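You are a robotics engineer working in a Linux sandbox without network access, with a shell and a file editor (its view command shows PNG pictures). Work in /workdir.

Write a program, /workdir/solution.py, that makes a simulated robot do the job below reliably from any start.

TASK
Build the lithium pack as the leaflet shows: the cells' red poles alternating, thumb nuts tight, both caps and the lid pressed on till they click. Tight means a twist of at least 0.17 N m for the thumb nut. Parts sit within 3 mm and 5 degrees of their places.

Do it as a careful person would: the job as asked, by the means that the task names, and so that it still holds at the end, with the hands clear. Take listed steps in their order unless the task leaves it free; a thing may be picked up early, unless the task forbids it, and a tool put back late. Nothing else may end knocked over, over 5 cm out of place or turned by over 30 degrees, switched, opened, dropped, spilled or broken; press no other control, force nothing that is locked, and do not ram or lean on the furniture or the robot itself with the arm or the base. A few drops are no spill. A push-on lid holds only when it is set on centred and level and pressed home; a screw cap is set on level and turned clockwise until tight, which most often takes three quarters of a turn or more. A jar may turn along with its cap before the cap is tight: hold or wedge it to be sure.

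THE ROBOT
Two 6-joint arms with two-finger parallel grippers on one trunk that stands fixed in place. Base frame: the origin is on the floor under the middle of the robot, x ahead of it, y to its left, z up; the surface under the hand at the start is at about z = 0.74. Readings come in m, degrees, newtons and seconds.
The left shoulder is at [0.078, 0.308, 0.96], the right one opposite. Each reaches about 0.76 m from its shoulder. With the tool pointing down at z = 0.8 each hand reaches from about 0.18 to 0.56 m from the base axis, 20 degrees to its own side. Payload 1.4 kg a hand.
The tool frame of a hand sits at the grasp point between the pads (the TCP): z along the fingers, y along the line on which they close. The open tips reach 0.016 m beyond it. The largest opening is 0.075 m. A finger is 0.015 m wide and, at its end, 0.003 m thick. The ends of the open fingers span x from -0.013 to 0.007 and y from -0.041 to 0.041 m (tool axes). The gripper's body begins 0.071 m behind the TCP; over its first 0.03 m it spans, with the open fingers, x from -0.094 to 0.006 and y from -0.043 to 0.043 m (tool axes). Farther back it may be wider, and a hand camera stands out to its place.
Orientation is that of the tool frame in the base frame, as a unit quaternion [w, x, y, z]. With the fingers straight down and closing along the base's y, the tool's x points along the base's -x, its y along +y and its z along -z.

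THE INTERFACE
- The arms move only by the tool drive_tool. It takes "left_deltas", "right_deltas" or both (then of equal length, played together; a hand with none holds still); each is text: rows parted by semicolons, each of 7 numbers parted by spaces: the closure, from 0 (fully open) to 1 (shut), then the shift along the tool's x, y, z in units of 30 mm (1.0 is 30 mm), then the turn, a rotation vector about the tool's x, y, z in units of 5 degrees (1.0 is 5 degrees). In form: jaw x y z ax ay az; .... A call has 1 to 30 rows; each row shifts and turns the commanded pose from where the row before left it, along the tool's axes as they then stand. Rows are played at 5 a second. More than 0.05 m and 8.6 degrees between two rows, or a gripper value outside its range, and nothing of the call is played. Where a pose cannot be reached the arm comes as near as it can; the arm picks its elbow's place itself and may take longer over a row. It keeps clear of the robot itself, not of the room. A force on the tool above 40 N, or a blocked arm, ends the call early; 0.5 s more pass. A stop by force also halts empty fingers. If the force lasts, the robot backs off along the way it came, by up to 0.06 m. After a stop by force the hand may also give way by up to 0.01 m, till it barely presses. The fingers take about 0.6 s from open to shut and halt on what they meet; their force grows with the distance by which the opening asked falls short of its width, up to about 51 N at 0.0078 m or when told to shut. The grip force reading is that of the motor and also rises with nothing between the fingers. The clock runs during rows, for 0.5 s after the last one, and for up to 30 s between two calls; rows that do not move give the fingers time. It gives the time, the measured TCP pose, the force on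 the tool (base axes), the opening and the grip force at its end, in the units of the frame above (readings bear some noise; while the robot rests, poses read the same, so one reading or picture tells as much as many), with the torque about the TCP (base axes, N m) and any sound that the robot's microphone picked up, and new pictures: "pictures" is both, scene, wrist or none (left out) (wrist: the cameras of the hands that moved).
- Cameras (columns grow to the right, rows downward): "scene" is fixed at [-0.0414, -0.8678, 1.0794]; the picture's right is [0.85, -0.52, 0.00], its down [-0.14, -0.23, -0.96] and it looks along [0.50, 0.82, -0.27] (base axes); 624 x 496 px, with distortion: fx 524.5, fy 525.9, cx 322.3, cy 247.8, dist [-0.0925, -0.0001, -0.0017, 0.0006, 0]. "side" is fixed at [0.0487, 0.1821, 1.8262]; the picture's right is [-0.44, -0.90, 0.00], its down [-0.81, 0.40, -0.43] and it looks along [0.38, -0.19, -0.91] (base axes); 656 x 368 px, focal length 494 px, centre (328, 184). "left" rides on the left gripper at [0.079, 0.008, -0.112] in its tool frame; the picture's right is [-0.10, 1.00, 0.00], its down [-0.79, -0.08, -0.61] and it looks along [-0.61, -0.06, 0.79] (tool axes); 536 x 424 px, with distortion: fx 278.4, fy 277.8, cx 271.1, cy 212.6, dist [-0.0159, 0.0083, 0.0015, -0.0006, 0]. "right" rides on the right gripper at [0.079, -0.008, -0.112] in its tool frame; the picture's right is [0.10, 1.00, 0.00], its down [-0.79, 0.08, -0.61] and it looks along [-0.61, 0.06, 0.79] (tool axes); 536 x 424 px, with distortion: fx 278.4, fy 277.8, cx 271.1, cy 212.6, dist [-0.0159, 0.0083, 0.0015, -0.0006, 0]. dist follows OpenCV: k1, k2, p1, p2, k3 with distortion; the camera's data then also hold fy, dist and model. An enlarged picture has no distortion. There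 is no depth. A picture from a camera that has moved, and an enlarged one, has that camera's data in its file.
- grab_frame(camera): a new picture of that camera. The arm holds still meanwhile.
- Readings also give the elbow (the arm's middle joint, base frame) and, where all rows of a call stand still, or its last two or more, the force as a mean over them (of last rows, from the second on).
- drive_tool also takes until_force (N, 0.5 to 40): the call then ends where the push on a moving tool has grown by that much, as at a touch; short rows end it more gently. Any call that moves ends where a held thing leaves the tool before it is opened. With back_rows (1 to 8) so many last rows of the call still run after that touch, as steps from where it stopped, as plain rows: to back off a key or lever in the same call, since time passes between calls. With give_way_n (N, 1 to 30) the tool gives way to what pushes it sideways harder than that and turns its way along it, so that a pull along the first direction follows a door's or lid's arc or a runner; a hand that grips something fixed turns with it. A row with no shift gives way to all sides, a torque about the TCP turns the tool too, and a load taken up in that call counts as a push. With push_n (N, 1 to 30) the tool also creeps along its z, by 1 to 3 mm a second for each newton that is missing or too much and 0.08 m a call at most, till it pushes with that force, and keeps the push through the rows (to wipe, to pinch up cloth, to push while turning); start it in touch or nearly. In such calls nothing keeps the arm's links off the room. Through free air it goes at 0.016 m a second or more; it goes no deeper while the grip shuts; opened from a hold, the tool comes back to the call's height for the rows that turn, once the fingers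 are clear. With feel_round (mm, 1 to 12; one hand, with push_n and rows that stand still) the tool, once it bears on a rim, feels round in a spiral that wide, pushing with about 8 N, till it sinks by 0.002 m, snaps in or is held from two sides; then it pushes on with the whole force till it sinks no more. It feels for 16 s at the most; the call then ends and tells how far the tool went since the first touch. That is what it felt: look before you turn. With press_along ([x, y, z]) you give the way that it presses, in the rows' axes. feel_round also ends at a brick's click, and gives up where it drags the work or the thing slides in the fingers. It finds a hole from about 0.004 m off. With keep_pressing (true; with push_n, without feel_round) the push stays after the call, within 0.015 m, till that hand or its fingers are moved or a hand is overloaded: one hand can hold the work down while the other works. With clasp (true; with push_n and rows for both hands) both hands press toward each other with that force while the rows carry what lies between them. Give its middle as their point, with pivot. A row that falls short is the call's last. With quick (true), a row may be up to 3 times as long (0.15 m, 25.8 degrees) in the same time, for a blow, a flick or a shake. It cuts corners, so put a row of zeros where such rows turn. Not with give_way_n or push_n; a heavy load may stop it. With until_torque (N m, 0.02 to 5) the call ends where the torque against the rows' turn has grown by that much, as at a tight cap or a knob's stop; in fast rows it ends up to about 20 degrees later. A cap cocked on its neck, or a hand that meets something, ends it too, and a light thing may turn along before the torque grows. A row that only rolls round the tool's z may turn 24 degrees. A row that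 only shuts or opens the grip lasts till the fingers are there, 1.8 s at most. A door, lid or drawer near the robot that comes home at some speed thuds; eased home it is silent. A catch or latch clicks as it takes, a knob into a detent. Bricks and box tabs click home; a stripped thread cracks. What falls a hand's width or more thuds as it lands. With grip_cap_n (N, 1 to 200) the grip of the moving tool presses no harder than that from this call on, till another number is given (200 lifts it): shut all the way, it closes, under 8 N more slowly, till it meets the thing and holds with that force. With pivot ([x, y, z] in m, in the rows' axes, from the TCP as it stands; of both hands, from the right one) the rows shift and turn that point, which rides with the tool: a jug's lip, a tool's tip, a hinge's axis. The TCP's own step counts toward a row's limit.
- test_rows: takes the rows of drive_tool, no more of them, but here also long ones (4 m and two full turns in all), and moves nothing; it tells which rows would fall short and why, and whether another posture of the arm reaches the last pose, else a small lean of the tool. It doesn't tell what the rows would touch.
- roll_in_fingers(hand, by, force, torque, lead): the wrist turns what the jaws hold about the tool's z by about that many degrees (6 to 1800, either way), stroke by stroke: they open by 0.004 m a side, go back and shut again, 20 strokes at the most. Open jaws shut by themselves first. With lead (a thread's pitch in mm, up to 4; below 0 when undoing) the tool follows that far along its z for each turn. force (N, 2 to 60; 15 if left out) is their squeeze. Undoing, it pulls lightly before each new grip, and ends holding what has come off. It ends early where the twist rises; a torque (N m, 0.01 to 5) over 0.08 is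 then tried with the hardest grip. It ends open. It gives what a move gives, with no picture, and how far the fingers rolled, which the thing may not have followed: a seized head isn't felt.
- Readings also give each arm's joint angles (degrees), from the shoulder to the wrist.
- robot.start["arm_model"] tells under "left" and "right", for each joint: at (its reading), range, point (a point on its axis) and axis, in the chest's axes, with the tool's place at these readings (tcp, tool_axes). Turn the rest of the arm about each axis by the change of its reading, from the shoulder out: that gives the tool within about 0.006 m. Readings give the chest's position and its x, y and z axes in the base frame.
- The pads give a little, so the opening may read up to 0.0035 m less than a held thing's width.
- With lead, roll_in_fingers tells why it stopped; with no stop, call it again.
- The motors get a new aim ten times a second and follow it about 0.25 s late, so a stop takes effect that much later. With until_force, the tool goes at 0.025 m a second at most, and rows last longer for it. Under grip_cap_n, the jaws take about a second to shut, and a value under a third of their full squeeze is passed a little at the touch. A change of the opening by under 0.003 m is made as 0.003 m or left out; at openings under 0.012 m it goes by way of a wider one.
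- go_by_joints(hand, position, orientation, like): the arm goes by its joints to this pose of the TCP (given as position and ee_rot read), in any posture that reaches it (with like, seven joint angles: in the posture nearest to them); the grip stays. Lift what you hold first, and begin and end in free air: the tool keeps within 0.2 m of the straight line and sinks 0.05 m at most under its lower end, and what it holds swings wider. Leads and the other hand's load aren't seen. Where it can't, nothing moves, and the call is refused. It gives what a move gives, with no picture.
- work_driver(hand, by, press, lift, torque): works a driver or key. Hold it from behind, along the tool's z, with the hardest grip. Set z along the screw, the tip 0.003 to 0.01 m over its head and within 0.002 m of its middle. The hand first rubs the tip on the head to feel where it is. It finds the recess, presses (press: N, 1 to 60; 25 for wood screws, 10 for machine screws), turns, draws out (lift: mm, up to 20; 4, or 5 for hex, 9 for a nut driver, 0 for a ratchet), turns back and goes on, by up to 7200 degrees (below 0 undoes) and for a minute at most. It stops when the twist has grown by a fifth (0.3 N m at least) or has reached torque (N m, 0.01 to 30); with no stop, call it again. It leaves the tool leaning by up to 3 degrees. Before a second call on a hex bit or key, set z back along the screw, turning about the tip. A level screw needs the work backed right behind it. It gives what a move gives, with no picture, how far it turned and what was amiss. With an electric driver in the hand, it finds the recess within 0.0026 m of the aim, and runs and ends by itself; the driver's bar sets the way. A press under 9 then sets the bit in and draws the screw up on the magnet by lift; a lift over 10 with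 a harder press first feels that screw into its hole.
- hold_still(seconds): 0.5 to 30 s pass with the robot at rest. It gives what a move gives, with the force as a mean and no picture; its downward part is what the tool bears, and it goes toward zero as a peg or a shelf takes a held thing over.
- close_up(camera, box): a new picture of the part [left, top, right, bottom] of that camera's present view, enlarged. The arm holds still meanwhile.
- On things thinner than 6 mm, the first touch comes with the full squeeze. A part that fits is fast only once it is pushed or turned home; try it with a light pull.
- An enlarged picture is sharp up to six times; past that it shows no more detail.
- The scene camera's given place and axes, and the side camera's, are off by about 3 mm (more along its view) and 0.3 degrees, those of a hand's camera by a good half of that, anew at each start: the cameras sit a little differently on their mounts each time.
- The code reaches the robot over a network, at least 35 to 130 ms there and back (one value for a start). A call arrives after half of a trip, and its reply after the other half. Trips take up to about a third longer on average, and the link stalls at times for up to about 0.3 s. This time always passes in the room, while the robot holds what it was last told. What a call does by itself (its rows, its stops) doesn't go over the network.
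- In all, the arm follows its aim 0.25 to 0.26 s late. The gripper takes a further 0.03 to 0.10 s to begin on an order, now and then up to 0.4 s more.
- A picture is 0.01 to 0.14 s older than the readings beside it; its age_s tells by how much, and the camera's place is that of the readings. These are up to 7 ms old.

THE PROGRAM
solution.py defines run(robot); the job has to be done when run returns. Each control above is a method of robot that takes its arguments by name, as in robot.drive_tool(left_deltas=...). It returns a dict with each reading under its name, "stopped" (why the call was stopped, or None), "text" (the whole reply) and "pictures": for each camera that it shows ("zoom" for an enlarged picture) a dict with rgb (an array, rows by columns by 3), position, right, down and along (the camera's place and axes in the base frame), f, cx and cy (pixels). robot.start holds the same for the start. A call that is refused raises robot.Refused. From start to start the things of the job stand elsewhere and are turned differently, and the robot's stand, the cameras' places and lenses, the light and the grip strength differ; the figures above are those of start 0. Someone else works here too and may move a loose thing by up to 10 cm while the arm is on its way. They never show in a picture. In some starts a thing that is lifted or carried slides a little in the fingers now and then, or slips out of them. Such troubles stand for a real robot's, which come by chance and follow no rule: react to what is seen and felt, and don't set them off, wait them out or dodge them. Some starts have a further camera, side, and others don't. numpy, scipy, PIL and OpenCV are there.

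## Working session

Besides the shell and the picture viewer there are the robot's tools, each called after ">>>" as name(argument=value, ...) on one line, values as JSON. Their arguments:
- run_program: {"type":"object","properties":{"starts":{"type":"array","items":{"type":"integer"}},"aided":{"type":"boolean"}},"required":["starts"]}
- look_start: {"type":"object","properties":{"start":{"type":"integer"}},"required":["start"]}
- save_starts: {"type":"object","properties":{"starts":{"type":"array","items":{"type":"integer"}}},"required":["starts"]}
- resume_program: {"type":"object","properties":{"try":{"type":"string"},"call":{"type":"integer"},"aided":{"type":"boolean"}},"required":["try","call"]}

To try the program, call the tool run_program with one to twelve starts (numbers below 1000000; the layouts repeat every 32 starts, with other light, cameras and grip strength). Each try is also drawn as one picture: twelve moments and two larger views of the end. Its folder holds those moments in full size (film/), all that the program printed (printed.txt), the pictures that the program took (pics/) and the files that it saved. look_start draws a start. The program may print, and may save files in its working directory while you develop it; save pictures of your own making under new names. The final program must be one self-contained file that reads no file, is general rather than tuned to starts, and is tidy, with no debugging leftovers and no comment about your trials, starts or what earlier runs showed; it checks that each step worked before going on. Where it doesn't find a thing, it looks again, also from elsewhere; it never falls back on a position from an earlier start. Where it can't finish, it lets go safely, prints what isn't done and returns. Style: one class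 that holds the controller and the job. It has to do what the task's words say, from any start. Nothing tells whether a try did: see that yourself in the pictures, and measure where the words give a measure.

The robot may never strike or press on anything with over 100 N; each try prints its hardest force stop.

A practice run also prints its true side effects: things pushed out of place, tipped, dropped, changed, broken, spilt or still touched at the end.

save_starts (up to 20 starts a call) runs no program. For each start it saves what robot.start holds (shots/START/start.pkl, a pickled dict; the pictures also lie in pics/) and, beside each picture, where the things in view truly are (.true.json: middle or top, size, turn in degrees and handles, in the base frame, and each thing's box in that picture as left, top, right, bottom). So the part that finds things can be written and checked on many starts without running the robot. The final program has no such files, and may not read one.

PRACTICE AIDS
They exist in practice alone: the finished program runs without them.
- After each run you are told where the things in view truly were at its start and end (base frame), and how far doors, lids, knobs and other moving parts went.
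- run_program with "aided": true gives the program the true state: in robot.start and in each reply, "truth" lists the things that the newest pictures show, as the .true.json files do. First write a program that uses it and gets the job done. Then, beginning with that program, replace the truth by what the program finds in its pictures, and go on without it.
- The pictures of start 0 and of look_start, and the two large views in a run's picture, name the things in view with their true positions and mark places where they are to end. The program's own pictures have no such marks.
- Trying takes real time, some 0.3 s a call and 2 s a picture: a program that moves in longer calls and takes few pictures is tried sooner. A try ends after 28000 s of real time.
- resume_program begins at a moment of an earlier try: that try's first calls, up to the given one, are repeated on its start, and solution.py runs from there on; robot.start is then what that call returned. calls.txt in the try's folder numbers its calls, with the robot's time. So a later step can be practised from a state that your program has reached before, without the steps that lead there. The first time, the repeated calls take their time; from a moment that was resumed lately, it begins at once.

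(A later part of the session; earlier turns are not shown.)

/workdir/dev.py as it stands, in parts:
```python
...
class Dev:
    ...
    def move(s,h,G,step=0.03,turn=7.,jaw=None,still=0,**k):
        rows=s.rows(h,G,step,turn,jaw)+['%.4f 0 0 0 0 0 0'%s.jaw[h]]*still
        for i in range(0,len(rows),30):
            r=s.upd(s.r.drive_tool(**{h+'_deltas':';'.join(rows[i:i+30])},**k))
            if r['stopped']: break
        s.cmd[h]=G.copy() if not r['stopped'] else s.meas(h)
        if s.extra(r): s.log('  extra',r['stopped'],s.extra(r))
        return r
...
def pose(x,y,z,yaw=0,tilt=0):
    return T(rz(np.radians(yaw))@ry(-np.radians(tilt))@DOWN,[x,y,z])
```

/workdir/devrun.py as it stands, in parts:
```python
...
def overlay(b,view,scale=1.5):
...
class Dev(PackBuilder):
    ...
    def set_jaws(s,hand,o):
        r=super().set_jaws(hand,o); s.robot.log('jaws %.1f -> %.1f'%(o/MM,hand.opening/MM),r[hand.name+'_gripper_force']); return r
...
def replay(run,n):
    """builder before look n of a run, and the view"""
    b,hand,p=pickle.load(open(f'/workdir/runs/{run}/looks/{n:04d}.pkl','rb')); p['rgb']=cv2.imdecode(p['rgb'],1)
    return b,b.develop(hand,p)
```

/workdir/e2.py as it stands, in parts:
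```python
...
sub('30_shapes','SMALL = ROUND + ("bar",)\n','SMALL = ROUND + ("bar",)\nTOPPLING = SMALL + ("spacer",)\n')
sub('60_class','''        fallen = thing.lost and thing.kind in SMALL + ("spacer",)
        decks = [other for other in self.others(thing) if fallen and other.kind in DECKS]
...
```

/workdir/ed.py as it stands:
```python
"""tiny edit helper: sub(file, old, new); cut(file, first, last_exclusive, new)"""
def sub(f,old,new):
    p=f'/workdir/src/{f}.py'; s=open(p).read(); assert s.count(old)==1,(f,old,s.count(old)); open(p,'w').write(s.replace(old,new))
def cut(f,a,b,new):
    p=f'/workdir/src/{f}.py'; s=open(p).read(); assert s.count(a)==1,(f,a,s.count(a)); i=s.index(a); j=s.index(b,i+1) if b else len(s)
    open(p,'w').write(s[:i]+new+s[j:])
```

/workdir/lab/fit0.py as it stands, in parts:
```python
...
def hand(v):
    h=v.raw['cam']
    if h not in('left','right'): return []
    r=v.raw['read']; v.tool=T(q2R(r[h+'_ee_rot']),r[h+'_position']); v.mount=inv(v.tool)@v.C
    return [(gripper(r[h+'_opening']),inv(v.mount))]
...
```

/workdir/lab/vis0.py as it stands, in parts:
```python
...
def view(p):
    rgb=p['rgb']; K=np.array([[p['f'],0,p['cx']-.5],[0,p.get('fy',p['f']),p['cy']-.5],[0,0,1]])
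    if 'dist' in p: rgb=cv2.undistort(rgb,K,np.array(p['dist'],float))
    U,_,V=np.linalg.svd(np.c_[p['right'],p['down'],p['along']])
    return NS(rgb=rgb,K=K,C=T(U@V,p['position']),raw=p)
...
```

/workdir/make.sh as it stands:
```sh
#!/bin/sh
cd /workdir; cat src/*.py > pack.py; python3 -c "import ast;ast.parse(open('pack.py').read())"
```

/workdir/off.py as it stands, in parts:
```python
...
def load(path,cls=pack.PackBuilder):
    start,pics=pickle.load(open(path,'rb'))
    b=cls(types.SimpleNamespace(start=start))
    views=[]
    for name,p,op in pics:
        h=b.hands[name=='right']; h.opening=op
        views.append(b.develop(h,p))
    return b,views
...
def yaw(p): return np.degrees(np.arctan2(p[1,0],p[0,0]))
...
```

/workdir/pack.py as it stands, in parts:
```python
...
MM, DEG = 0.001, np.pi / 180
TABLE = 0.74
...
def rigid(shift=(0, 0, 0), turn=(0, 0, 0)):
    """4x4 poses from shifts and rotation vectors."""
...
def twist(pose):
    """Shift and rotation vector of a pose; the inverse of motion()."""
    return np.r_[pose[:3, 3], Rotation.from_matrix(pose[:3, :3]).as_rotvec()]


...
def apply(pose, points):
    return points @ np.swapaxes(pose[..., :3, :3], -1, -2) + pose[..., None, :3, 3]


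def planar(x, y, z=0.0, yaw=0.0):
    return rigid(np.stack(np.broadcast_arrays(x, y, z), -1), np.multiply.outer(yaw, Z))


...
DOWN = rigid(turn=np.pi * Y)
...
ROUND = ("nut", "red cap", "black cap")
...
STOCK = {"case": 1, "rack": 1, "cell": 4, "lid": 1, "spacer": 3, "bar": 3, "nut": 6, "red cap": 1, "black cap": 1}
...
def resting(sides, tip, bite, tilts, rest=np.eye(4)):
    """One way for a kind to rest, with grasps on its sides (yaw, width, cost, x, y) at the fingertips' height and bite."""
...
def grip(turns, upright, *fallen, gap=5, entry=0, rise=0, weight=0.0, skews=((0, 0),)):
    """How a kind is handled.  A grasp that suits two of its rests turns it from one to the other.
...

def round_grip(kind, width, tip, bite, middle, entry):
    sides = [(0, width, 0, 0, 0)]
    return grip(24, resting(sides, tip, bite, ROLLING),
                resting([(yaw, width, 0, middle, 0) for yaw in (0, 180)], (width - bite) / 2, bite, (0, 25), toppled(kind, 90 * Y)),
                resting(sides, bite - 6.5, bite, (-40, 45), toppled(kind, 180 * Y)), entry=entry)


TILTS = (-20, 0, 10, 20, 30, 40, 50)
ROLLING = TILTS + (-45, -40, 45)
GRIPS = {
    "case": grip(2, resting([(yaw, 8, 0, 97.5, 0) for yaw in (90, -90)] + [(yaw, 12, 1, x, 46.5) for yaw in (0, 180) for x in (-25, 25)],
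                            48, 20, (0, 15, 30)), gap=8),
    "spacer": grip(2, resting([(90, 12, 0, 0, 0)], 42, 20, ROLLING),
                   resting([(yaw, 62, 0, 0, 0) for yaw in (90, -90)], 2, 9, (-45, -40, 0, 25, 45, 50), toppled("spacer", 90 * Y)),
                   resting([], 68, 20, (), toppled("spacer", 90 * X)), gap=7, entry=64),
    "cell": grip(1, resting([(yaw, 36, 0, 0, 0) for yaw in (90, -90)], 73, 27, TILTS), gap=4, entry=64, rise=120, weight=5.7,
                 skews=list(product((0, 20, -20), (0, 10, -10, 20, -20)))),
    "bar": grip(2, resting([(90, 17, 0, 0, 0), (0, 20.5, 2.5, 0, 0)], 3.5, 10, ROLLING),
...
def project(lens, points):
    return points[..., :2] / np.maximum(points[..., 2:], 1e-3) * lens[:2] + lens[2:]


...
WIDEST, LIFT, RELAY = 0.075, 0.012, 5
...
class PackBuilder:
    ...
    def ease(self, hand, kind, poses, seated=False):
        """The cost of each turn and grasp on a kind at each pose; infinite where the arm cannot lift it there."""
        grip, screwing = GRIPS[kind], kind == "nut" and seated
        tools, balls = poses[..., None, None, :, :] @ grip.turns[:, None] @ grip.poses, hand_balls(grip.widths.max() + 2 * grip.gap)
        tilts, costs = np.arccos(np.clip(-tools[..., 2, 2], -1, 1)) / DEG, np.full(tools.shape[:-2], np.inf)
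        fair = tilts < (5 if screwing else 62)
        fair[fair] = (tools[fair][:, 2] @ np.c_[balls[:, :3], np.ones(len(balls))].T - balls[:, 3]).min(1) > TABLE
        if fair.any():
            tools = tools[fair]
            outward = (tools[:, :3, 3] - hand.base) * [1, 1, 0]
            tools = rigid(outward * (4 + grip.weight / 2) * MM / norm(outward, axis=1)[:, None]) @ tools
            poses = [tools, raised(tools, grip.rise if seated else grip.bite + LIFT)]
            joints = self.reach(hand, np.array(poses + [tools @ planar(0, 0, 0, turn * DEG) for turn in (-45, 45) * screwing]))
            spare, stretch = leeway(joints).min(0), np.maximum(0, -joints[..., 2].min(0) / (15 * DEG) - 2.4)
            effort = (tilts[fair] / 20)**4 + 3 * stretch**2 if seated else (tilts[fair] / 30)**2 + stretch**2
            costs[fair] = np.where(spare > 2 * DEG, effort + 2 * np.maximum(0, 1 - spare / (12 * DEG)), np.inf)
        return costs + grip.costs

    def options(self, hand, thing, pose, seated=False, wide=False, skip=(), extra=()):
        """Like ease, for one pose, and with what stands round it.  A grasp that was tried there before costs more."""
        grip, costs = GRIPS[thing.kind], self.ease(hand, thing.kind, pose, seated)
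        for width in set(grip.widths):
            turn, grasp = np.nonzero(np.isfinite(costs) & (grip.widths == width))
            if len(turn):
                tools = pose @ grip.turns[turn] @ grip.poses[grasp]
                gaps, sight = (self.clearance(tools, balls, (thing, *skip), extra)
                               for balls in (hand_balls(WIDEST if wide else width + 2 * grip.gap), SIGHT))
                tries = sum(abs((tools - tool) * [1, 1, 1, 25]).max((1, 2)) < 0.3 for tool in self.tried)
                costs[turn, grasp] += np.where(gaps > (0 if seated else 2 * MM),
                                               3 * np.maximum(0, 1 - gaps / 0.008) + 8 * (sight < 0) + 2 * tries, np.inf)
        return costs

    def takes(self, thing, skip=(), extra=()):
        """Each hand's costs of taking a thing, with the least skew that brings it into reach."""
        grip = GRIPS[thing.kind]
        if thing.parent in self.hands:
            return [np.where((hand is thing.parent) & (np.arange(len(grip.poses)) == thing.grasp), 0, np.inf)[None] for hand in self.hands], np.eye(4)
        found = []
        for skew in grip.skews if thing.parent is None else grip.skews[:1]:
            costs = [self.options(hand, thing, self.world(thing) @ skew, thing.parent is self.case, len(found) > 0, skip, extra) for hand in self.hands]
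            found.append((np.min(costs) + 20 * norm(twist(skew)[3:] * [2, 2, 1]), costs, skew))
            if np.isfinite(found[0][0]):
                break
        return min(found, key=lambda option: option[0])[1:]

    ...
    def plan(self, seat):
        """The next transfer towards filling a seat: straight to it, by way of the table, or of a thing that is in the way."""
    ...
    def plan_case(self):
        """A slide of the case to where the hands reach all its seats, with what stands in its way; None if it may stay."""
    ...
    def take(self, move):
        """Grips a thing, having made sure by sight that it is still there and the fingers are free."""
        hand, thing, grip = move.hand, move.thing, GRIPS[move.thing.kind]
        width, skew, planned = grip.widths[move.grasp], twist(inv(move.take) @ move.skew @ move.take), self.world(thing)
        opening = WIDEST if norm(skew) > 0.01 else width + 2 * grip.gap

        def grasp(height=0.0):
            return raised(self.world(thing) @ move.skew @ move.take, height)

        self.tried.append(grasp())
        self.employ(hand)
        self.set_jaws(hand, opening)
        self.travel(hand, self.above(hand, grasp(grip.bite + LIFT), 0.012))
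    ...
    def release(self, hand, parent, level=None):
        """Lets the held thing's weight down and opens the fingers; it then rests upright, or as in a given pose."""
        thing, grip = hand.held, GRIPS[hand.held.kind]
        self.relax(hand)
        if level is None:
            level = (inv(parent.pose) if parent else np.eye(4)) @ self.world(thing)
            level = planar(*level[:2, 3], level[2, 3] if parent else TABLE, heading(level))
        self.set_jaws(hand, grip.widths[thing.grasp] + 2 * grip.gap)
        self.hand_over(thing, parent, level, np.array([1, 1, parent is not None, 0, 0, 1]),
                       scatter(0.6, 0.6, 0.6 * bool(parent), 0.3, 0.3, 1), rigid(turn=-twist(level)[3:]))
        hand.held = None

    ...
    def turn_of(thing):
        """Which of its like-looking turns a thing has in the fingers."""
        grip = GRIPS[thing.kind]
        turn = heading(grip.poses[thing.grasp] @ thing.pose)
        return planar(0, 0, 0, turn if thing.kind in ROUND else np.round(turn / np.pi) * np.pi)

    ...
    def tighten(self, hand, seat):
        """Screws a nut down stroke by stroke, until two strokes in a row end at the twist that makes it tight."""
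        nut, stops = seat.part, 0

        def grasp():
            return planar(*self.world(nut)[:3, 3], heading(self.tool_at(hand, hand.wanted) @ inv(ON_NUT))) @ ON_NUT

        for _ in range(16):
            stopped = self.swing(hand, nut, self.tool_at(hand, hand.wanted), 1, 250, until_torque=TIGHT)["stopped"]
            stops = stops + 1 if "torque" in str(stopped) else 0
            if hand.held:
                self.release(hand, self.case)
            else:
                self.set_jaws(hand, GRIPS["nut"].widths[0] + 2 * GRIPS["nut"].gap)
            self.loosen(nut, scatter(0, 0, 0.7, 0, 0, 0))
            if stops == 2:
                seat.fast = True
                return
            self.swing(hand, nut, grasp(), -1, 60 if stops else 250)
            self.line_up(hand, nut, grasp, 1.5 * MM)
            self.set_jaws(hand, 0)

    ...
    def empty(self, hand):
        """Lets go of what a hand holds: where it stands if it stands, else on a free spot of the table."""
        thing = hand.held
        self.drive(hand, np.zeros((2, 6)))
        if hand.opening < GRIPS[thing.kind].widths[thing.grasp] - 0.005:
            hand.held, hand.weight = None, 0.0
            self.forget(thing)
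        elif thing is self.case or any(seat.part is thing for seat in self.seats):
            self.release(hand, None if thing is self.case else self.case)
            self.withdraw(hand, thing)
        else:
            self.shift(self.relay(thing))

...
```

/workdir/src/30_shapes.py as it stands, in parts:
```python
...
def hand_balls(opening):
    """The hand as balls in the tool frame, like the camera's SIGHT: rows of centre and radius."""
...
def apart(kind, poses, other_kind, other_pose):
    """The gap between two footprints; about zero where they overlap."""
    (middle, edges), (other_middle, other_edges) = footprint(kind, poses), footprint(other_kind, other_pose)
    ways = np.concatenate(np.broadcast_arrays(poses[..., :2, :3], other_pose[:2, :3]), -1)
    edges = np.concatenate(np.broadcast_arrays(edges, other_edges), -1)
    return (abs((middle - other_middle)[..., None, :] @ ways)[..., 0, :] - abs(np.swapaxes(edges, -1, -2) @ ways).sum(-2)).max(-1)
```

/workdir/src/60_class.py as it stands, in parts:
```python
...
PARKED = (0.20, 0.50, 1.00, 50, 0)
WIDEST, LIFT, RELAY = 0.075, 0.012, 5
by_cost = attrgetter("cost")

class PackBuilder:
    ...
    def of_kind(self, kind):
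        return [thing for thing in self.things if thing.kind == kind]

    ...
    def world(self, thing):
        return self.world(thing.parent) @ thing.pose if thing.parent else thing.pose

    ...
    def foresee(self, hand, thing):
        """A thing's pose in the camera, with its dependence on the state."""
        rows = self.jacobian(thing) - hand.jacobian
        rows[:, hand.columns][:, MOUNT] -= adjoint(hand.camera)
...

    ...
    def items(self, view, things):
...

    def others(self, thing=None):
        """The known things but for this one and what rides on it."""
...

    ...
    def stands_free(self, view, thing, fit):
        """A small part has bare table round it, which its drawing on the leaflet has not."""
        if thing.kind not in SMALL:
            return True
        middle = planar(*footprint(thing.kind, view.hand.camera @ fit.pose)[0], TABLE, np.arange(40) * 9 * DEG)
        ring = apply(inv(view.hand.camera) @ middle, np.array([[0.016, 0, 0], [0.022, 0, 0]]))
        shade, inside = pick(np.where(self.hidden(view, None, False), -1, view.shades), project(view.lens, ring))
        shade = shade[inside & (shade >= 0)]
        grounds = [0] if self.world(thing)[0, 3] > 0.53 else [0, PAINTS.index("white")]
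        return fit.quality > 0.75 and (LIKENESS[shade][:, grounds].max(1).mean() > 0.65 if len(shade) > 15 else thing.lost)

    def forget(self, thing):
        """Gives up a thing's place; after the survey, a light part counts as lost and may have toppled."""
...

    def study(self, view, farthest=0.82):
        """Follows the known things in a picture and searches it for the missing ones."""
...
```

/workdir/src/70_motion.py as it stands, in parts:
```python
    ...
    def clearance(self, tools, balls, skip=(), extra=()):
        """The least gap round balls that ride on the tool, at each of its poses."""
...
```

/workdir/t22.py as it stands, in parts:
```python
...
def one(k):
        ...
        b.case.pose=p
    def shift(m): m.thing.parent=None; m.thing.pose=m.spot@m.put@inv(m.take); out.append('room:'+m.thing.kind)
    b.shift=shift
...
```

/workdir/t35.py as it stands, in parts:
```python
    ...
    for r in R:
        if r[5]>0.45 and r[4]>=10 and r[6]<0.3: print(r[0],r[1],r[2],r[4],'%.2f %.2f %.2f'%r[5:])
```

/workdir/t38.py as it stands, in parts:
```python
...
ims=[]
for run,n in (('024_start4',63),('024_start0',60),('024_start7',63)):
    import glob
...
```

```bash
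cd /workdir && sed -i 's/m.thing.pose=m.spot@m.put@inv(m.take)/m.thing.pose=m.spot/g' t22.py && time python3 t22.py 2>&1 | sed 's/spa://g; s/cel://g; s/nut://g' | cut -c1-200
```

```text
/workdir/t22.py:5: RuntimeWarning: invalid value encountered in arccos
  t=np.degrees(np.arccos(-m.take[2,2]))
/workdir/t22.py:5: RuntimeWarning: invalid value encountered in arccos
  t=np.degrees(np.arccos(-m.take[2,2]))
0: case (0.52,-0.09,-17) stay 813 -> (0.32,-0.06,-84) d=197 a=-68 r0 cost 15 blockers ['bar', 'nut'] t=9
    l0 l10 l0 l20 l20 r10 l50[ 0. 20.]>r0 bar:r0 bar:r0 bar:r20 l0 rnan rnan r0 l0>r0 lidr0>r40>r0 red:r0 bla:rnan lid:r10 t=13
1: case (0.28,0.13,180) stay 19 t=6
    l0 l0 l0 l10 l0 l0 l0 bar:r10 bar:l20 bar:r10 l0 rnan>l0 r0>l0 rnan>l0 rnan r0 red:l0 bla:rnan lid:r0>l10 t=19
2: case (0.46,0.05,-89) stay 435 -> (0.34,0.05,-89) d=120 a=0 l0 cost 3 blockers ['cell'] t=9
    l10 l10 l10 l0 l10 l0 l0>l10 bar:r20 bar:r0 bar:r0 l0 l0 rnan r0 rnan l30>r0 red:rnan bla:rnan lid:r50>r20 t=12
3: case (0.52,0.02,-100) stay 730 -> (0.34,0.00,-100) d=181 a=-0 r15 cost 4 blockers ['bar'] t=9
    l10 l10 l10 l10 l20 l10 l20>l20 bar:r10 bar:r0 bar:r10 l0 r20>l0 rnan rnan r30>rnan l50>r0 red:rnan bla:rnan lid:r30 t=18
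4: case (0.34,0.12,70) stay 11 t=6
    l10 l10 l10 l10 l0 l10 l20>l10 bar:r0 bar:r20 bar:r0>l0 lnan l0 l0 l0 l0 rnan>l0 red:rnan bla:rnan>l0 lid:r30 t=10
5: case (0.55,-0.07,81) stay 829 -> (0.37,-0.05,88) d=181 a=7 r15 cost 17 blockers ['cell', 'bar', 'nut'] t=11
    l45>r0 l45 celll0>l40>l0 r20 l20 l20 l0>l10 bar:r0 bar:r0 bar:r0 r0 rnan rnan rnan rnan r30>r0 red:r0 bla:rnan lid:r50[ 0. 35.]>r10 t=17
6: case (0.39,0.16,178) stay 12 t=6
    l10 l20 l20 l0 l0 l0 l20>l0 bar:l10 bar:r0>l0 bar:r45>l10 l0 lnan l0 r20>l0 rnan>l0 r0>l0 red:r30>l0 bla:r30 lid:l30 t=16
7: case (0.51,-0.04,-8) stay 938 -> (0.33,-0.04,-83) d=180 a=-75 r0 cost 10 blockers ['nut', 'nut', 'nut'] t=11
    l10 l10 l20 l10 l20 l10 l0>r20 bar:r0 bar:r0 bar:r20 l0 r0 r0 rnan rnan r0 red:rnan bla:r0 lid:r10 t=13
8: case (0.55,-0.01,-94) stay 785 -> (0.37,-0.03,-94) d=181 a=0 l15 cost 17 blockers ['cell', 'bar', 'nut', 'black cap'] t=11
    l20 l30 celll0>l40>l10 l10 l20 l10 l50[10. 20.]>r0 bar:r10 bar:r0 bar:r0 l0 rnan rnan rnan r0 r50>r0 red:rnan bla:rnan lid:r60[ 0. 35.]>r20 t=15
9: case (0.40,0.12,-81) stay 122 -> (0.29,0.02,-81) d=148 a=-0 l0 cost 4 blockers ['cell'] t=8
    l0 l10 l10 l20 l0 r10 l20 bar:r10 bar:r0 bar:r30 l0 rnan rnan r0 l20>l0 FAIL[] red:r0 bla:rnan lid:r10 t=10
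10: case (0.38,-0.03,-94) stay 119 -> (0.34,-0.03,-94) d=45 a=-0 l0 cost 9 blockers ['nut'] t=9
    l0 l0 l10 l10 l20 l10 l0>r10 bar:r0 bar:r10 bar:r0[  0. -20.]>r0 l0 r0 rnan r0 rnan r0 red:r0 bla:rnan lid:r10 t=12
11: case (0.40,-0.12,-116) stay 20 t=6
    l20 l20 l30 l30 r30 r10 FAIL[[0.2, 0.18, 158]] bar:r0 bar:r0 bar:r0 rnan r0 r0 rnan rnan r0 red:rnan bla:r0 lid:r20 t=14
12: case (0.46,0.06,131) stay 484 -> (0.34,0.08,108) d=121 a=-22 l0 cost 18 blockers ['cell'] t=9
    l0 l0 l0 l10 l0 l10 l0[-10.   0.]>l0 bar:r10 bar:r20 bar:r20 rnan l0 lnan rnan>l0 rnan>l0 rnan>l0 red:l0 bla:l20 lid:r40>r30 t=17
13: case (0.53,-0.10,173) stay 774 -> (0.38,-0.06,158) d=157 a=-15 r0 cost 7 blockers ['nut', 'nut'] t=10
    l30 l20 l20 r10 l0 r20 l10 bar:r0 bar:r0 bar:r0 r0 r0 rnan rnan r0 rnan red:rnan bla:rnan lid:r50>r10 t=12
14: case (0.47,0.03,115) stay 450 -> (0.34,0.02,115) d=136 a=0 l0 cost 7 blockers ['cell'] t=9
    l0 l0 l0 l20 l0 l0 l0 bar:r0 bar:r0 bar:r0 rnan rnan rnan rnan r0 r0 red:rnan bla:rnan lid:r40[  0. -20.]>r20 t=11
15: case (0.51,0.03,61) stay 709 -> (0.37,-0.08,91) d=171 a=30 r0 cost 22 blockers ['bar', 'nut', 'nut'] t=11
    l30 l20 l30 r30>r0 l20 l40>r0 l0>l20 bar:r0 bar:r0 bar:r30 r0 r0 r0 rnan r0 r40>r0 red:rnan bla:rnan lid:r50>r10 t=18
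real	2m0.292s
user	3m27.998s
sys	0m15.052s
```

```bash
cd /workdir && cat >> devrun.py <<'EOF'
def upgrade(b):
    b.__dict__.setdefault('tried',[])
    for t in b.things: t.__dict__.setdefault('lost',False)
    for h in b.hands: h.__dict__.setdefault('adrift',False); h.__dict__.setdefault('posture',[0,5,0,95,76,90,0])
    return b
EOF
cat > t39.py <<'EOF'
from devrun import *
ims=[]
for run,n,name in (('024_start1',374,'nut 13'),('024_start1',378,'nut 13'),('024_start6',853,'nut 18'),('024_start4',408,'bar 10')):
    b,v=replay(run,n); upgrade(b); t=[t for t in b.things if t.name==name][0]; b.forget(t)
    al=b.align
    def align(view,thing,*a):
        f=al(view,thing,*a)
        if f and thing is t: print('   ',(view.hand.camera@f.pose)[:3,3]/MM,'axis',(view.hand.camera@f.pose)[:3,2].round(2).tolist(),f.count,'%.2f %.2f'%(f.quality,f.weakest))
        return f
    b.align=align; t0=time.time(); b.study(v); print(run,n,t.known,t.pose[:3,3]/MM,t.pose[:3,2].round(2).tolist(),'%.1f s'%(time.time()-t0))
    p=project(v.lens,apply(b.foresee(v.hand,t)[0],np.zeros((1,3))))[0].astype(int); o=overlay(b,v,3)
    o=np.pad(o,((200,200),(200,200),(0,0))); ims.append(o[p[1]*3+50:p[1]*3+350,p[0]*3+50:p[0]*3+350])
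cv2.imwrite('tmp/a.png',np.hstack(ims)[...,::-1])
for n in (69,71,77,83,89):
    b,v=replay('024_start4',n); upgrade(b); h=v.hand; t=h.held
    if n>69: t.pose=last
    b.study(v); last=t.pose; print(n,t in v.seen,twist(t.pose@inv(b.turn_of(t))@inv(inv(rigid((0,0,0.052))@planar(0,0,0,90*DEG)@rigid(turn=-10*DEG*Y)@DOWN@rigid(-0.006*Z))))/U)
EOF
python3 t39.py
```

```text
Traceback (most recent call last):
  File "/workdir/t39.py", line 4, in <module>
    b,v=replay(run,n); upgrade(b); t=[t for t in b.things if t.name==name][0]; b.forget(t)
                                                                               ~~~~~~~~^^^
  File "/workdir/devrun.py", line 32, in f
    s.robot.log(name,*[brief(x) for x in a]); s.robot.depth+=1
    ^^^^^^^^^^^
AttributeError: 'NoneType' object has no attribute 'log'
```

```bash
cd /workdir && cat > e3.py <<'EOF'
from ed import *
sub('35_job','''def round_grip(''','''def opening_for(kind, width, skew=np.eye(4)):
    """How far the fingers open for a grasp."""
    return min(WIDEST, width + 2 * GRIPS[kind].gap + abs(twist(skew)[3:]) @ [0, 0.034, 0.063])


def round_grip(''')
sub('35_job','TILTS = (-20','WIDEST, LIFT, RELAY = 0.075, 0.012, 5\nTILTS = (-20')
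sub('60_class','WIDEST, LIFT, RELAY = 0.075, 0.012, 5\n','')
sub('75_plan','hand_balls(grip.widths.max() + 2 * grip.gap)','hand_balls(opening_for(kind, grip.widths.max()))')
sub('75_plan','seated=False, wide=False, skip=(), extra=()):','seated=False, skew=np.eye(4), skip=(), extra=()):')
sub('75_plan','self.ease(hand, thing.kind, pose, seated)','self.ease(hand, thing.kind, pose @ skew, seated)')
sub('75_plan','tools = pose @ grip.turns','tools = pose @ skew @ grip.turns')
sub('75_plan','hand_balls(WIDEST if wide else width + 2 * grip.gap)','hand_balls(opening_for(thing.kind, width, skew))')
sub('75_plan','self.world(thing) @ skew, thing.parent is self.case, len(found) > 0, skip','self.world(thing), thing.parent is self.case, skew, skip')
sub('80_job','opening = WIDEST if norm(skew) > 0.01 else width + 2 * grip.gap','opening = opening_for(thing.kind, width, move.skew)')
sub('80_job','self.set_jaws(hand, grip.widths[thing.grasp] + 2 * grip.gap)','self.set_jaws(hand, opening_for(thing.kind, GRIPS[thing.kind].widths[thing.grasp]))')
sub('80_job','''        thing, grip = hand.held, GRIPS[hand.held.kind]
        self.relax''','''        thing = hand.held
        self.relax''')
sub('80_job','GRIPS["nut"].widths[0] + 2 * GRIPS["nut"].gap','opening_for("nut", GRIPS["nut"].widths[0])')
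EOF
python3 e3.py && ./make.sh && sed -i 's/np.arccos(-m.take\[2,2\])/np.arcsin(-m.take[2,0])/' t22.py && sed -i 's/        s.robot.log(name,\*\[brief/        if not s.robot: return getattr(PackBuilder,name)(s,*a,**k)\n        s.robot.log(name,*[brief/' devrun.py && python3 t22.py 11 5 8 0| sed 's/spa://g; s/cel://g; s/nut://g' | cut -c1-200; python3 t39.py
```

```text
11: case (0.40,-0.12,-116) stay 20 t=7
    l20 l20 l30 l30 r30 r10 FAIL[[0.2, 0.18, 158]] bar:r0 bar:r0 bar:r0 r0 r0 r0 r0 r0 r0 red:r0 bla:r0 lid:r20 t=15
5: case (0.55,-0.07,81) stay 829 -> (0.37,-0.05,88) d=181 a=7 r15 cost 17 blockers ['cell', 'bar', 'nut'] t=10
    l45>r0 l45 celll0>l40>l0 r20 l20 l20 l0>l10 bar:r0 bar:r0 bar:r0 r0 r0 r0 r0 r0 r30>r0 red:r0 bla:r0 lid:r50[ 0. 35.]>r10 t=17
8: case (0.55,-0.01,-94) stay 785 -> (0.37,-0.03,-94) d=181 a=0 l15 cost 17 blockers ['cell', 'bar', 'nut', 'black cap'] t=13
    l20 l30 celll0>l40>l10 l10 l20 l10 l50[10. 20.]>r0 bar:r10 bar:r0 bar:r0 l0 r0 r0 r0 r0 r50>r0 red:r0 bla:r0 lid:r60[ 0. 35.]>r20 t=17
0: case (0.52,-0.09,-17) stay 813 -> (0.32,-0.06,-84) d=197 a=-68 r0 cost 15 blockers ['bar', 'nut'] t=10
    l0 l10 l0 l-20 l-20 r10 l50[ 0. 20.]>r0 bar:r0 bar:r0 bar:r20 l0 r0 r0 r0 l0>r0 lidr0>r40>r0 red:r0 bla:r0 lid:r10 t=14
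    [336.   -7.9 740. ] axis [0.0, 0.0, 1.0] 31 0.26 0.29
    [349.   -0.9 750.8] axis [-0.79, -0.61, 0.0] 47 0.72 0.62
    [319.9 -24.2 750.8] axis [0.78, 0.63, 0.0] 45 0.44 0.40
    [335.3 -11.5 764. ] axis [0.0, 0.0, -1.0] 31 0.32 0.29
024_start1 374 False [384.7  26.8 739.8] [0.0, -0.0, 1.0] 0.5 s
    [339.  -8. 740.] axis [-0.0, 0.0, 1.0] 35 0.66 0.62
    [329.  -20.3 750.8] axis [0.63, 0.78, -0.0] 36 0.64 0.59
    [349.1  -1.1 750.8] axis [-0.8, -0.6, 0.0] 37 1.00 1.00
    [336.3 -11.4 764. ] axis [0.0, 0.0, -1.0] 36 0.50 0.46
024_start1 378 True [349.1  -1.1 750.8] [-0.8, -0.6, 0.0] 0.4 s
    [366.   26.6 740. ] axis [-0.0, -0.0, 1.0] 33 0.36 0.34
    [372.6  11.5 750.8] axis [-0.28, 0.96, 0.0] 38 0.79 0.77
    [361.2  36.2 750.7] axis [0.54, -0.84, -0.0] 43 0.28 0.22
    [369.6  26.8 764. ] axis [0.0, -0.0, -1.0] 33 0.27 0.26
024_start6 853 True [372.6  11.5 750.8] [-0.28, 0.96, 0.0] 0.7 s
    [ 341.3 -133.   740. ] axis [-0.0, 0.0, 1.0] 127 0.43 0.32
    [ 333.6 -131.9  750.2] axis [0.97, -0.25, -0.0] 50 0.94 0.91
    [ 348.4 -134.5  750.2] axis [-0.98, 0.2, -0.0] 76 0.36 0.37
024_start4 408 True [ 333.6 -131.9  750.2] [0.97, -0.25, -0.0] 0.2 s
69 True [ 1.   0.1  2.8 -0.1  0.4  0.1]
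71 True [ 0.9  0.   3.4 -0.1  0.3  0.1]
77 True [ 0.8  0.1  3.7 -0.1  0.3  0. ]
83 True [ 0.8  0.1  3.7 -0.1  0.2  0. ]
89 True [ 0.7  0.1  3.7 -0.1  0.2  0. ]
```

```bash
cd /workdir && cat > t40.py <<'EOF'
from off import *
np.set_printoptions(precision=0,suppress=True,linewidth=200)
b,_=pickle.load(open('tmp/made11.pkl','rb'))
t=min(b.of_kind('cell'),key=lambda t:t.pose[0,3]); print(t.pose[:3,3]/MM,yaw(t.pose),[h.base for h in b.hands])
g=GRIPS['cell']; print([ (o.name,(b.world(o)[:2,3]/MM).round().tolist()) for o in b.others(t) if norm(b.world(o)[:2,3]-t.pose[:2,3])<0.16])
for skew in g.skews:
  for h in b.hands:
    e=b.ease(h,'cell',t.pose@skew)[0]; ok=np.isfinite(e)
    if ok.any():
        tools=t.pose@skew@g.poses[ok]
        print(h.name,twist(skew)[4:]/DEG,np.flatnonzero(ok),b.clearance(tools,hand_balls(opening_for('cell',0.036,skew)),b.others())/MM)
EOF
python3 t40.py; python3 - <<'EOF'
import json
for t in json.load(open('/workdir/shots/11/pics/000_scene.true.json')):
    if 'cell' in str(t.get('name')): print({k:v for k,v in t.items() if k!='box'})
EOF
```

```text
[197. 176. 740.] 158.43561199024006 [array([0., 0., 1.]), array([ 0., -0.,  1.])]
[('cell 4', [258.0, 72.0]), ('cell 5', [295.0, 230.0])]
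left [0. 0.] [0 1 2 3 4 5 6 7 8 9] [-19. -11.  -8.  -7.  -6.  -4.  -2.  -2.  -5.  -6.]
right [0. 0.] [ 9 10 11 12 13] [ -6.  -8.  -9. -12. -39.]
left [10.  0.] [0 1 2 3 4 5 6 7 8 9] [-24. -17. -14. -13. -12. -10. -10.  -8. -11. -13.]
right [10.  0.] [10 11 12 13] [-14. -15. -16. -39.]
left [-10.   0.] [ 0  1  2  3  4  5  6  7  8  9 10] [-17.  -9.  -8.  -6.  -4.  -4.  -4.  -3.  -3.  -5.  -6.]
right [-10.   0.] [ 9 10 11 12 13] [ -5.  -6.  -8. -12. -39.]
left [20.  0.] [0 1 2 3 4 5 6 7 8] [-29. -24. -20. -18. -17. -16. -18. -16. -16.]
right [20.  0.] [10 11 12 13] [-19. -20. -21. -40.]
left [-20.   0.] [ 0  1  2  3  4  5  6  7  8  9 10 11] [-12.  -9.  -6.  -6.  -6.  -6.  -6.  -6.  -6.  -5.  -4.  -4.]
right [-20.   0.] [ 9 10 11 12 13] [ -5.  -4.  -4. -14. -40.]
left [ 0. 20.] [0 1 2 3 4 5 6 7] [-19. -13. -13. -13. -13. -16. -17. -17.]
right [ 0. 20.] [ 9 10 11 12 13] [-13. -13. -13. -16. -18.]
left [10. 20.] [0 1 2 3 4 5 6 7] [-24. -18. -19. -19. -21. -23. -22. -23.]
right [10. 20.] [ 9 10 11 12 13] [-18. -19. -21. -24. -23.]
left [-10.  20.] [0 1 2 3 4 5 6 7 8] [-15. -14. -14. -14. -14. -14. -14. -15. -14.]
right [-10.  20.] [10 11 12 13] [-14. -14. -14. -15.]
left [20. 20.] [0 1 2 3 4] [-32. -27. -27. -28. -27.]
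right [20. 20.] [ 9 10 11 12 13] [-27. -28. -28. -27. -29.]
left [-20.  20.] [0 1 2 3 4 5 6 7 8] [-15. -16. -15. -15. -15. -15. -16. -15. -15.]
right [-20.  20.] [10 11 12 13] [-15. -15. -15. -15.]
left [  0. -20.] [ 0  1  2  3  4  7  8  9 10 11] [-22. -20. -16. -12. -11.  -6.  -8. -11. -11. -13.]
right [  0. -20.] [ 9 10 11 12 13] [-11. -11. -13. -16. -39.]
left [ 10. -20.] [ 0  1  2  3  4  7  8  9 10 11] [-29. -23. -22. -19. -16.  -9. -13. -16. -18. -21.]
right [ 10. -20.] [10 11 12 13] [-18. -21. -23. -39.]
left [-10. -20.] [ 0  1  2  3  4  5  7  8  9 10 11 12] [-21. -14. -13. -12. -11. -11.  -9.  -7.  -7.  -8. -10. -12.]
right [-10. -20.] [ 9 10 11 12 13] [ -7.  -8. -10. -12. -39.]
left [ 20. -20.] [ 0  1  2  3  4  7  8  9 10] [-38. -27. -24. -23. -21. -13. -17. -19. -21.]
right [ 20. -20.] [10 11 12 13] [-21. -23. -25. -40.]
left [-20. -20.] [ 0  1  2  3  4  5  7  8  9 10 11 12] [-15. -14. -12. -10. -11. -11.  -9.  -8.  -7.  -7.  -8. -14.]
right [-20. -20.] [ 9 10 11 12 13] [ -7.  -7.  -8. -14. -40.]Traceback (most recent call last):
  File "<stdin>", line 3, in <module>
AttributeError: 'str' object has no attribute 'get'
```

```bash
cd /workdir && cat > e3.py <<'EOF'
from ed import *
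sub('35_job','''resting([(yaw, 36, 0, 0, 0) for yaw in (90, -90)], 73, 27, TILTS), gap=4, entry=64, rise=120, weight=5.7,
                 skews''','''resting([(yaw, 36, abs(y) / 5, 0, y) for yaw in (90, -90) for y in (0, -22, 22)], 73, 27, TILTS),
                 gap=4, entry=64, rise=120, weight=5.7, skews''')
sub('60_class','return fit.quality > 0.75 and','return fit.quality > 0.75 - 0.1 * thing.lost and')
EOF
python3 e3.py && ./make.sh && python3 t22.py 11 0 | sed 's/spa://g; s/cel://g; s/nut://g' | cut -c1-200
cat > t41.py <<'EOF'
"""offline: righting chains from random fallen poses"""
from off import *
from multiprocessing import Pool
def one(k):
    b,_=pickle.load(open(f'tmp/made{k}.pkl','rb')); rng=np.random.default_rng(k); out=[]
    m=b.plan_case()
    if m:
        for t in m.blockers: t.known=False
        b.case.pose=m.spot[-1]
    for kind in ('spacer','bar','nut','red cap'):
        seat=[s for s in b.seats if s.kind==kind][1%STOCK[kind]]; g=GRIPS[kind]
        if kind=='bar':
            for s,t in zip(b.seats[:7],b.of_kind('spacer')+b.of_kind('cell')): s.part=t; t.parent=b.case; t.pose=s.pose; s.done=True; t.known=True
            b.things[1].known=True
        parts=b.of_kind(kind); t=parts[0]; keep=[(p.known,p.pose,p.parent) for p in parts]
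        for p in parts[1:]: p.known=False
        t.parent=None; t.known=True
        for r in (1,1,1,2)[:3+(kind in ROUND)]:
            while True:
                P=planar(*rng.uniform(*b.table),TABLE,rng.uniform(-3.2,3.2))@g.rests[r]
                if min(norm(P[:2,3]-h.base[:2]) for h in b.hands)<0.55 and all(apart(kind,P,o.kind,b.world(o))>0.015 for o in b.others(t)): break
            t.pose=P; s=f'{kind[:3]}{r}:'; t0=time.time()
            for n in range(6):
                m=b.plan(seat)
                if m is None: s+=f'FAIL({t.pose[0,3]:.2f},{t.pose[1,3]:.2f})'; break
                tk=b.world(m.thing)@m.take
                if m.spot is None: s+='S%.0f'%np.degrees(np.arcsin(-m.put[2,0])); break
                s+=('' if m.thing is t else m.thing.kind)+m.hand.name[0]+str(int(np.argmax(GRIPS[m.thing.kind].rests[:,2,2]==np.round(m.spot[2,2])) if abs(m.spot[2,2])>0.5 else 1+(kind=='spacer' and abs(m.spot[2,1])>0.5)))+'>'
                m.thing.pose=m.spot
            out.append(s)
        for p,(a,c,d) in zip(parts,keep): p.known,p.pose,p.parent=a,c,d
    return f'{k}: '+' '.join(out)
if __name__=='__main__':
    with Pool(2) as pool:
        for r in pool.imap(one,[int(a) for a in sys.argv[1:]] or range(16)): print(r,flush=True)
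EOF
time python3 t41.py 0 1 2 3 4 5 6 7
```

```text
11: case (0.40,-0.12,-116) stay 20 t=9
    l20 l20 l30 l30 r30 r10 l-20>r0 bar:r0 bar:r0 bar:r0 r0 r0 r0 r0 r0 r0 red:r0 bla:r0 lid:r20 t=17
0: case (0.52,-0.09,-17) stay 809 -> (0.32,-0.05,-92) d=200 a=-75 r0 cost 12 blockers ['bar', 'nut'] t=14
    l0 l0 l10 l0>l10 l-20 r10 l50>r10 bar:r0 bar:r0 bar:r10 l0 r0 r0 r0 l0>r0 lidr0>r40>r0 red:r0 bla:r0 lid:r10 t=20
0: spa1:l2>l0>S10 spa1:r2>r0>S0 spa1:r1>r2>r0>S0 bar1:r0>S0 bar1:l1>l0>S0 bar1:l0>S0 nut1:r1>r0>S0 nut1:l1>l0>S0 nut1:r1>l0>S0 nut2:l1>l0>S0 red1:l1>l0>S0 red1:l0>S0 red1:l0>S0 red2:l1>r0>S0
1: spa1:l1>l2>l0>S0 spa1:FAIL(0.15,-0.21) spa1:lidr0>lidr0>lidr0>lidr0>lidr0>lidr0> bar1:l1>r0>S0 bar1:FAIL(0.22,-0.27) bar1:r1>S50 nut1:l1>l0>S0 nut1:l1>l0>S0 nut1:l0>S0 nut2:l1>l0>S0 red1:l0>S0 red1:r0>S0 red1:r1>r0>S0 red2:r1>l1>l0>S0
2: spa1:l2>l0>S0 spa1:r2>r0>S0 spa1:l2>l0>S0 bar1:l0>S0 bar1:FAIL(0.51,0.06) bar1:l1>l0>S0 nut1:r1>r0>S0 nut1:r0>S0 nut1:r0>S0 nut2:r1>l0>S0 red1:l0>S0 red1:l1>l0>S0 red1:l1>l0>S0 red2:r1>r0>S0
3: spa1:r2>r0>S0 spa1:FAIL(0.56,0.07) spa1:celll0>r2>r0>S0 bar1:r1>r0>S0 bar1:l1>l0>S0 bar1:l0>S0 nut1:r1>l0>S0 nut1:l1>l0>S0 nut1:r1>l0>S0 nut2:l1>l0>S0 red1:l1>l0>S0 red1:r0>S0 red1:l0>S0 red2:l1>r0>S0
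4: spa1:FAIL(0.18,0.17) spa1:celll0>l2>l2>l0>S0 spa1:l2>l0>S0 bar1:l1>l0>S0 bar1:l1>l1>l0>S0 bar1:l0>S0 nut1:r1>l0>S0 nut1:l0>S0 nut1:r0>S0 nut2:l1>r0>S0 red1:l0>S0 red1:l0>S0 red1:l0>S0 red2:lidr0>l1>l1>l0>S0
5: spa1:r2>r0>S0 spa1:r1>r2>r0>S0 spa1:l2>l0>S10 bar1:l0>S20 bar1:l1>l0>S20 bar1:r1>r0>S0 nut1:r1>r0>S0 nut1:r0>S0 nut1:l1>l0>S0 nut2:l1>l0>S0 red1:r1>r0>S0 red1:l0>S0 red1:l0>S20 red2:l1>l0>S20
6: spa1:l1>l2>l0>S0 spa1:celll0>celll0>celll0>celll0>celll0>celll0> spa1:l2>l0>S0 bar1:l0>S0 bar1:l0>S0 bar1:l0>S0 nut1:r1>r1>r0>S0 nut1:r0>S0 nut1:r0>S0 nut2:r1>r1>r0>S0 red1:l0>S0 red1:l0>S0 red1:l1>l0>S0 red2:r1>r1>r0>S0
7: spa1:l2>l2>l2>l0>S0 spa1:l2>l0>S0 spa1:l2>l0>S0 bar1:l0>S0 bar1:l0>S0 bar1:l0>S10 nut1:l0>S0 nut1:l1>l0>S0 nut1:r0>S0 nut2:l1>l0>S0 red1:l0>S0 red1:r1>r0>S0 red1:l0>S0 red2:l1>r0>S0
real	1m35.480s
user	2m51.279s
sys	0m11.437s
```

```bash
cd /workdir; ls; wc -l src/*.py pack.py
```

```text
__pycache__
dev.py
dev_solution.py
devrun.py
e1.py
e2.py
e3.py
ed.py
ev.py
kin.py
lab
lg.sh
make.sh
mont.py
off.py
pack.py
pack_v1.py
pics
runs
shots
sl.sh
solution.py
src
src_v1
st.py
start0
t1.py
t10.py
t11.py
t12.py
t13.py
t14.py
t2.py
t20.py
t21.py
t22.py
t23.py
t3.py
t30.py
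t31.py
t32.py
t33.py
t34.py
t35.py
t36.py
t37.py
t38.py
t39.py
t4.py
t40.py
t41.py
t5.py
t6.py
t7.py
t8.py
t9.py
tmp
   136 src/10_head.py
    41 src/20_colour.py
   174 src/30_shapes.py
    79 src/35_job.py
   122 src/40_picture.py
   489 src/60_class.py
   174 src/70_motion.py
   170 src/75_plan.py
   343 src/80_job.py
     3 src/90_run.py
  1731 pack.py
  3462 total
```

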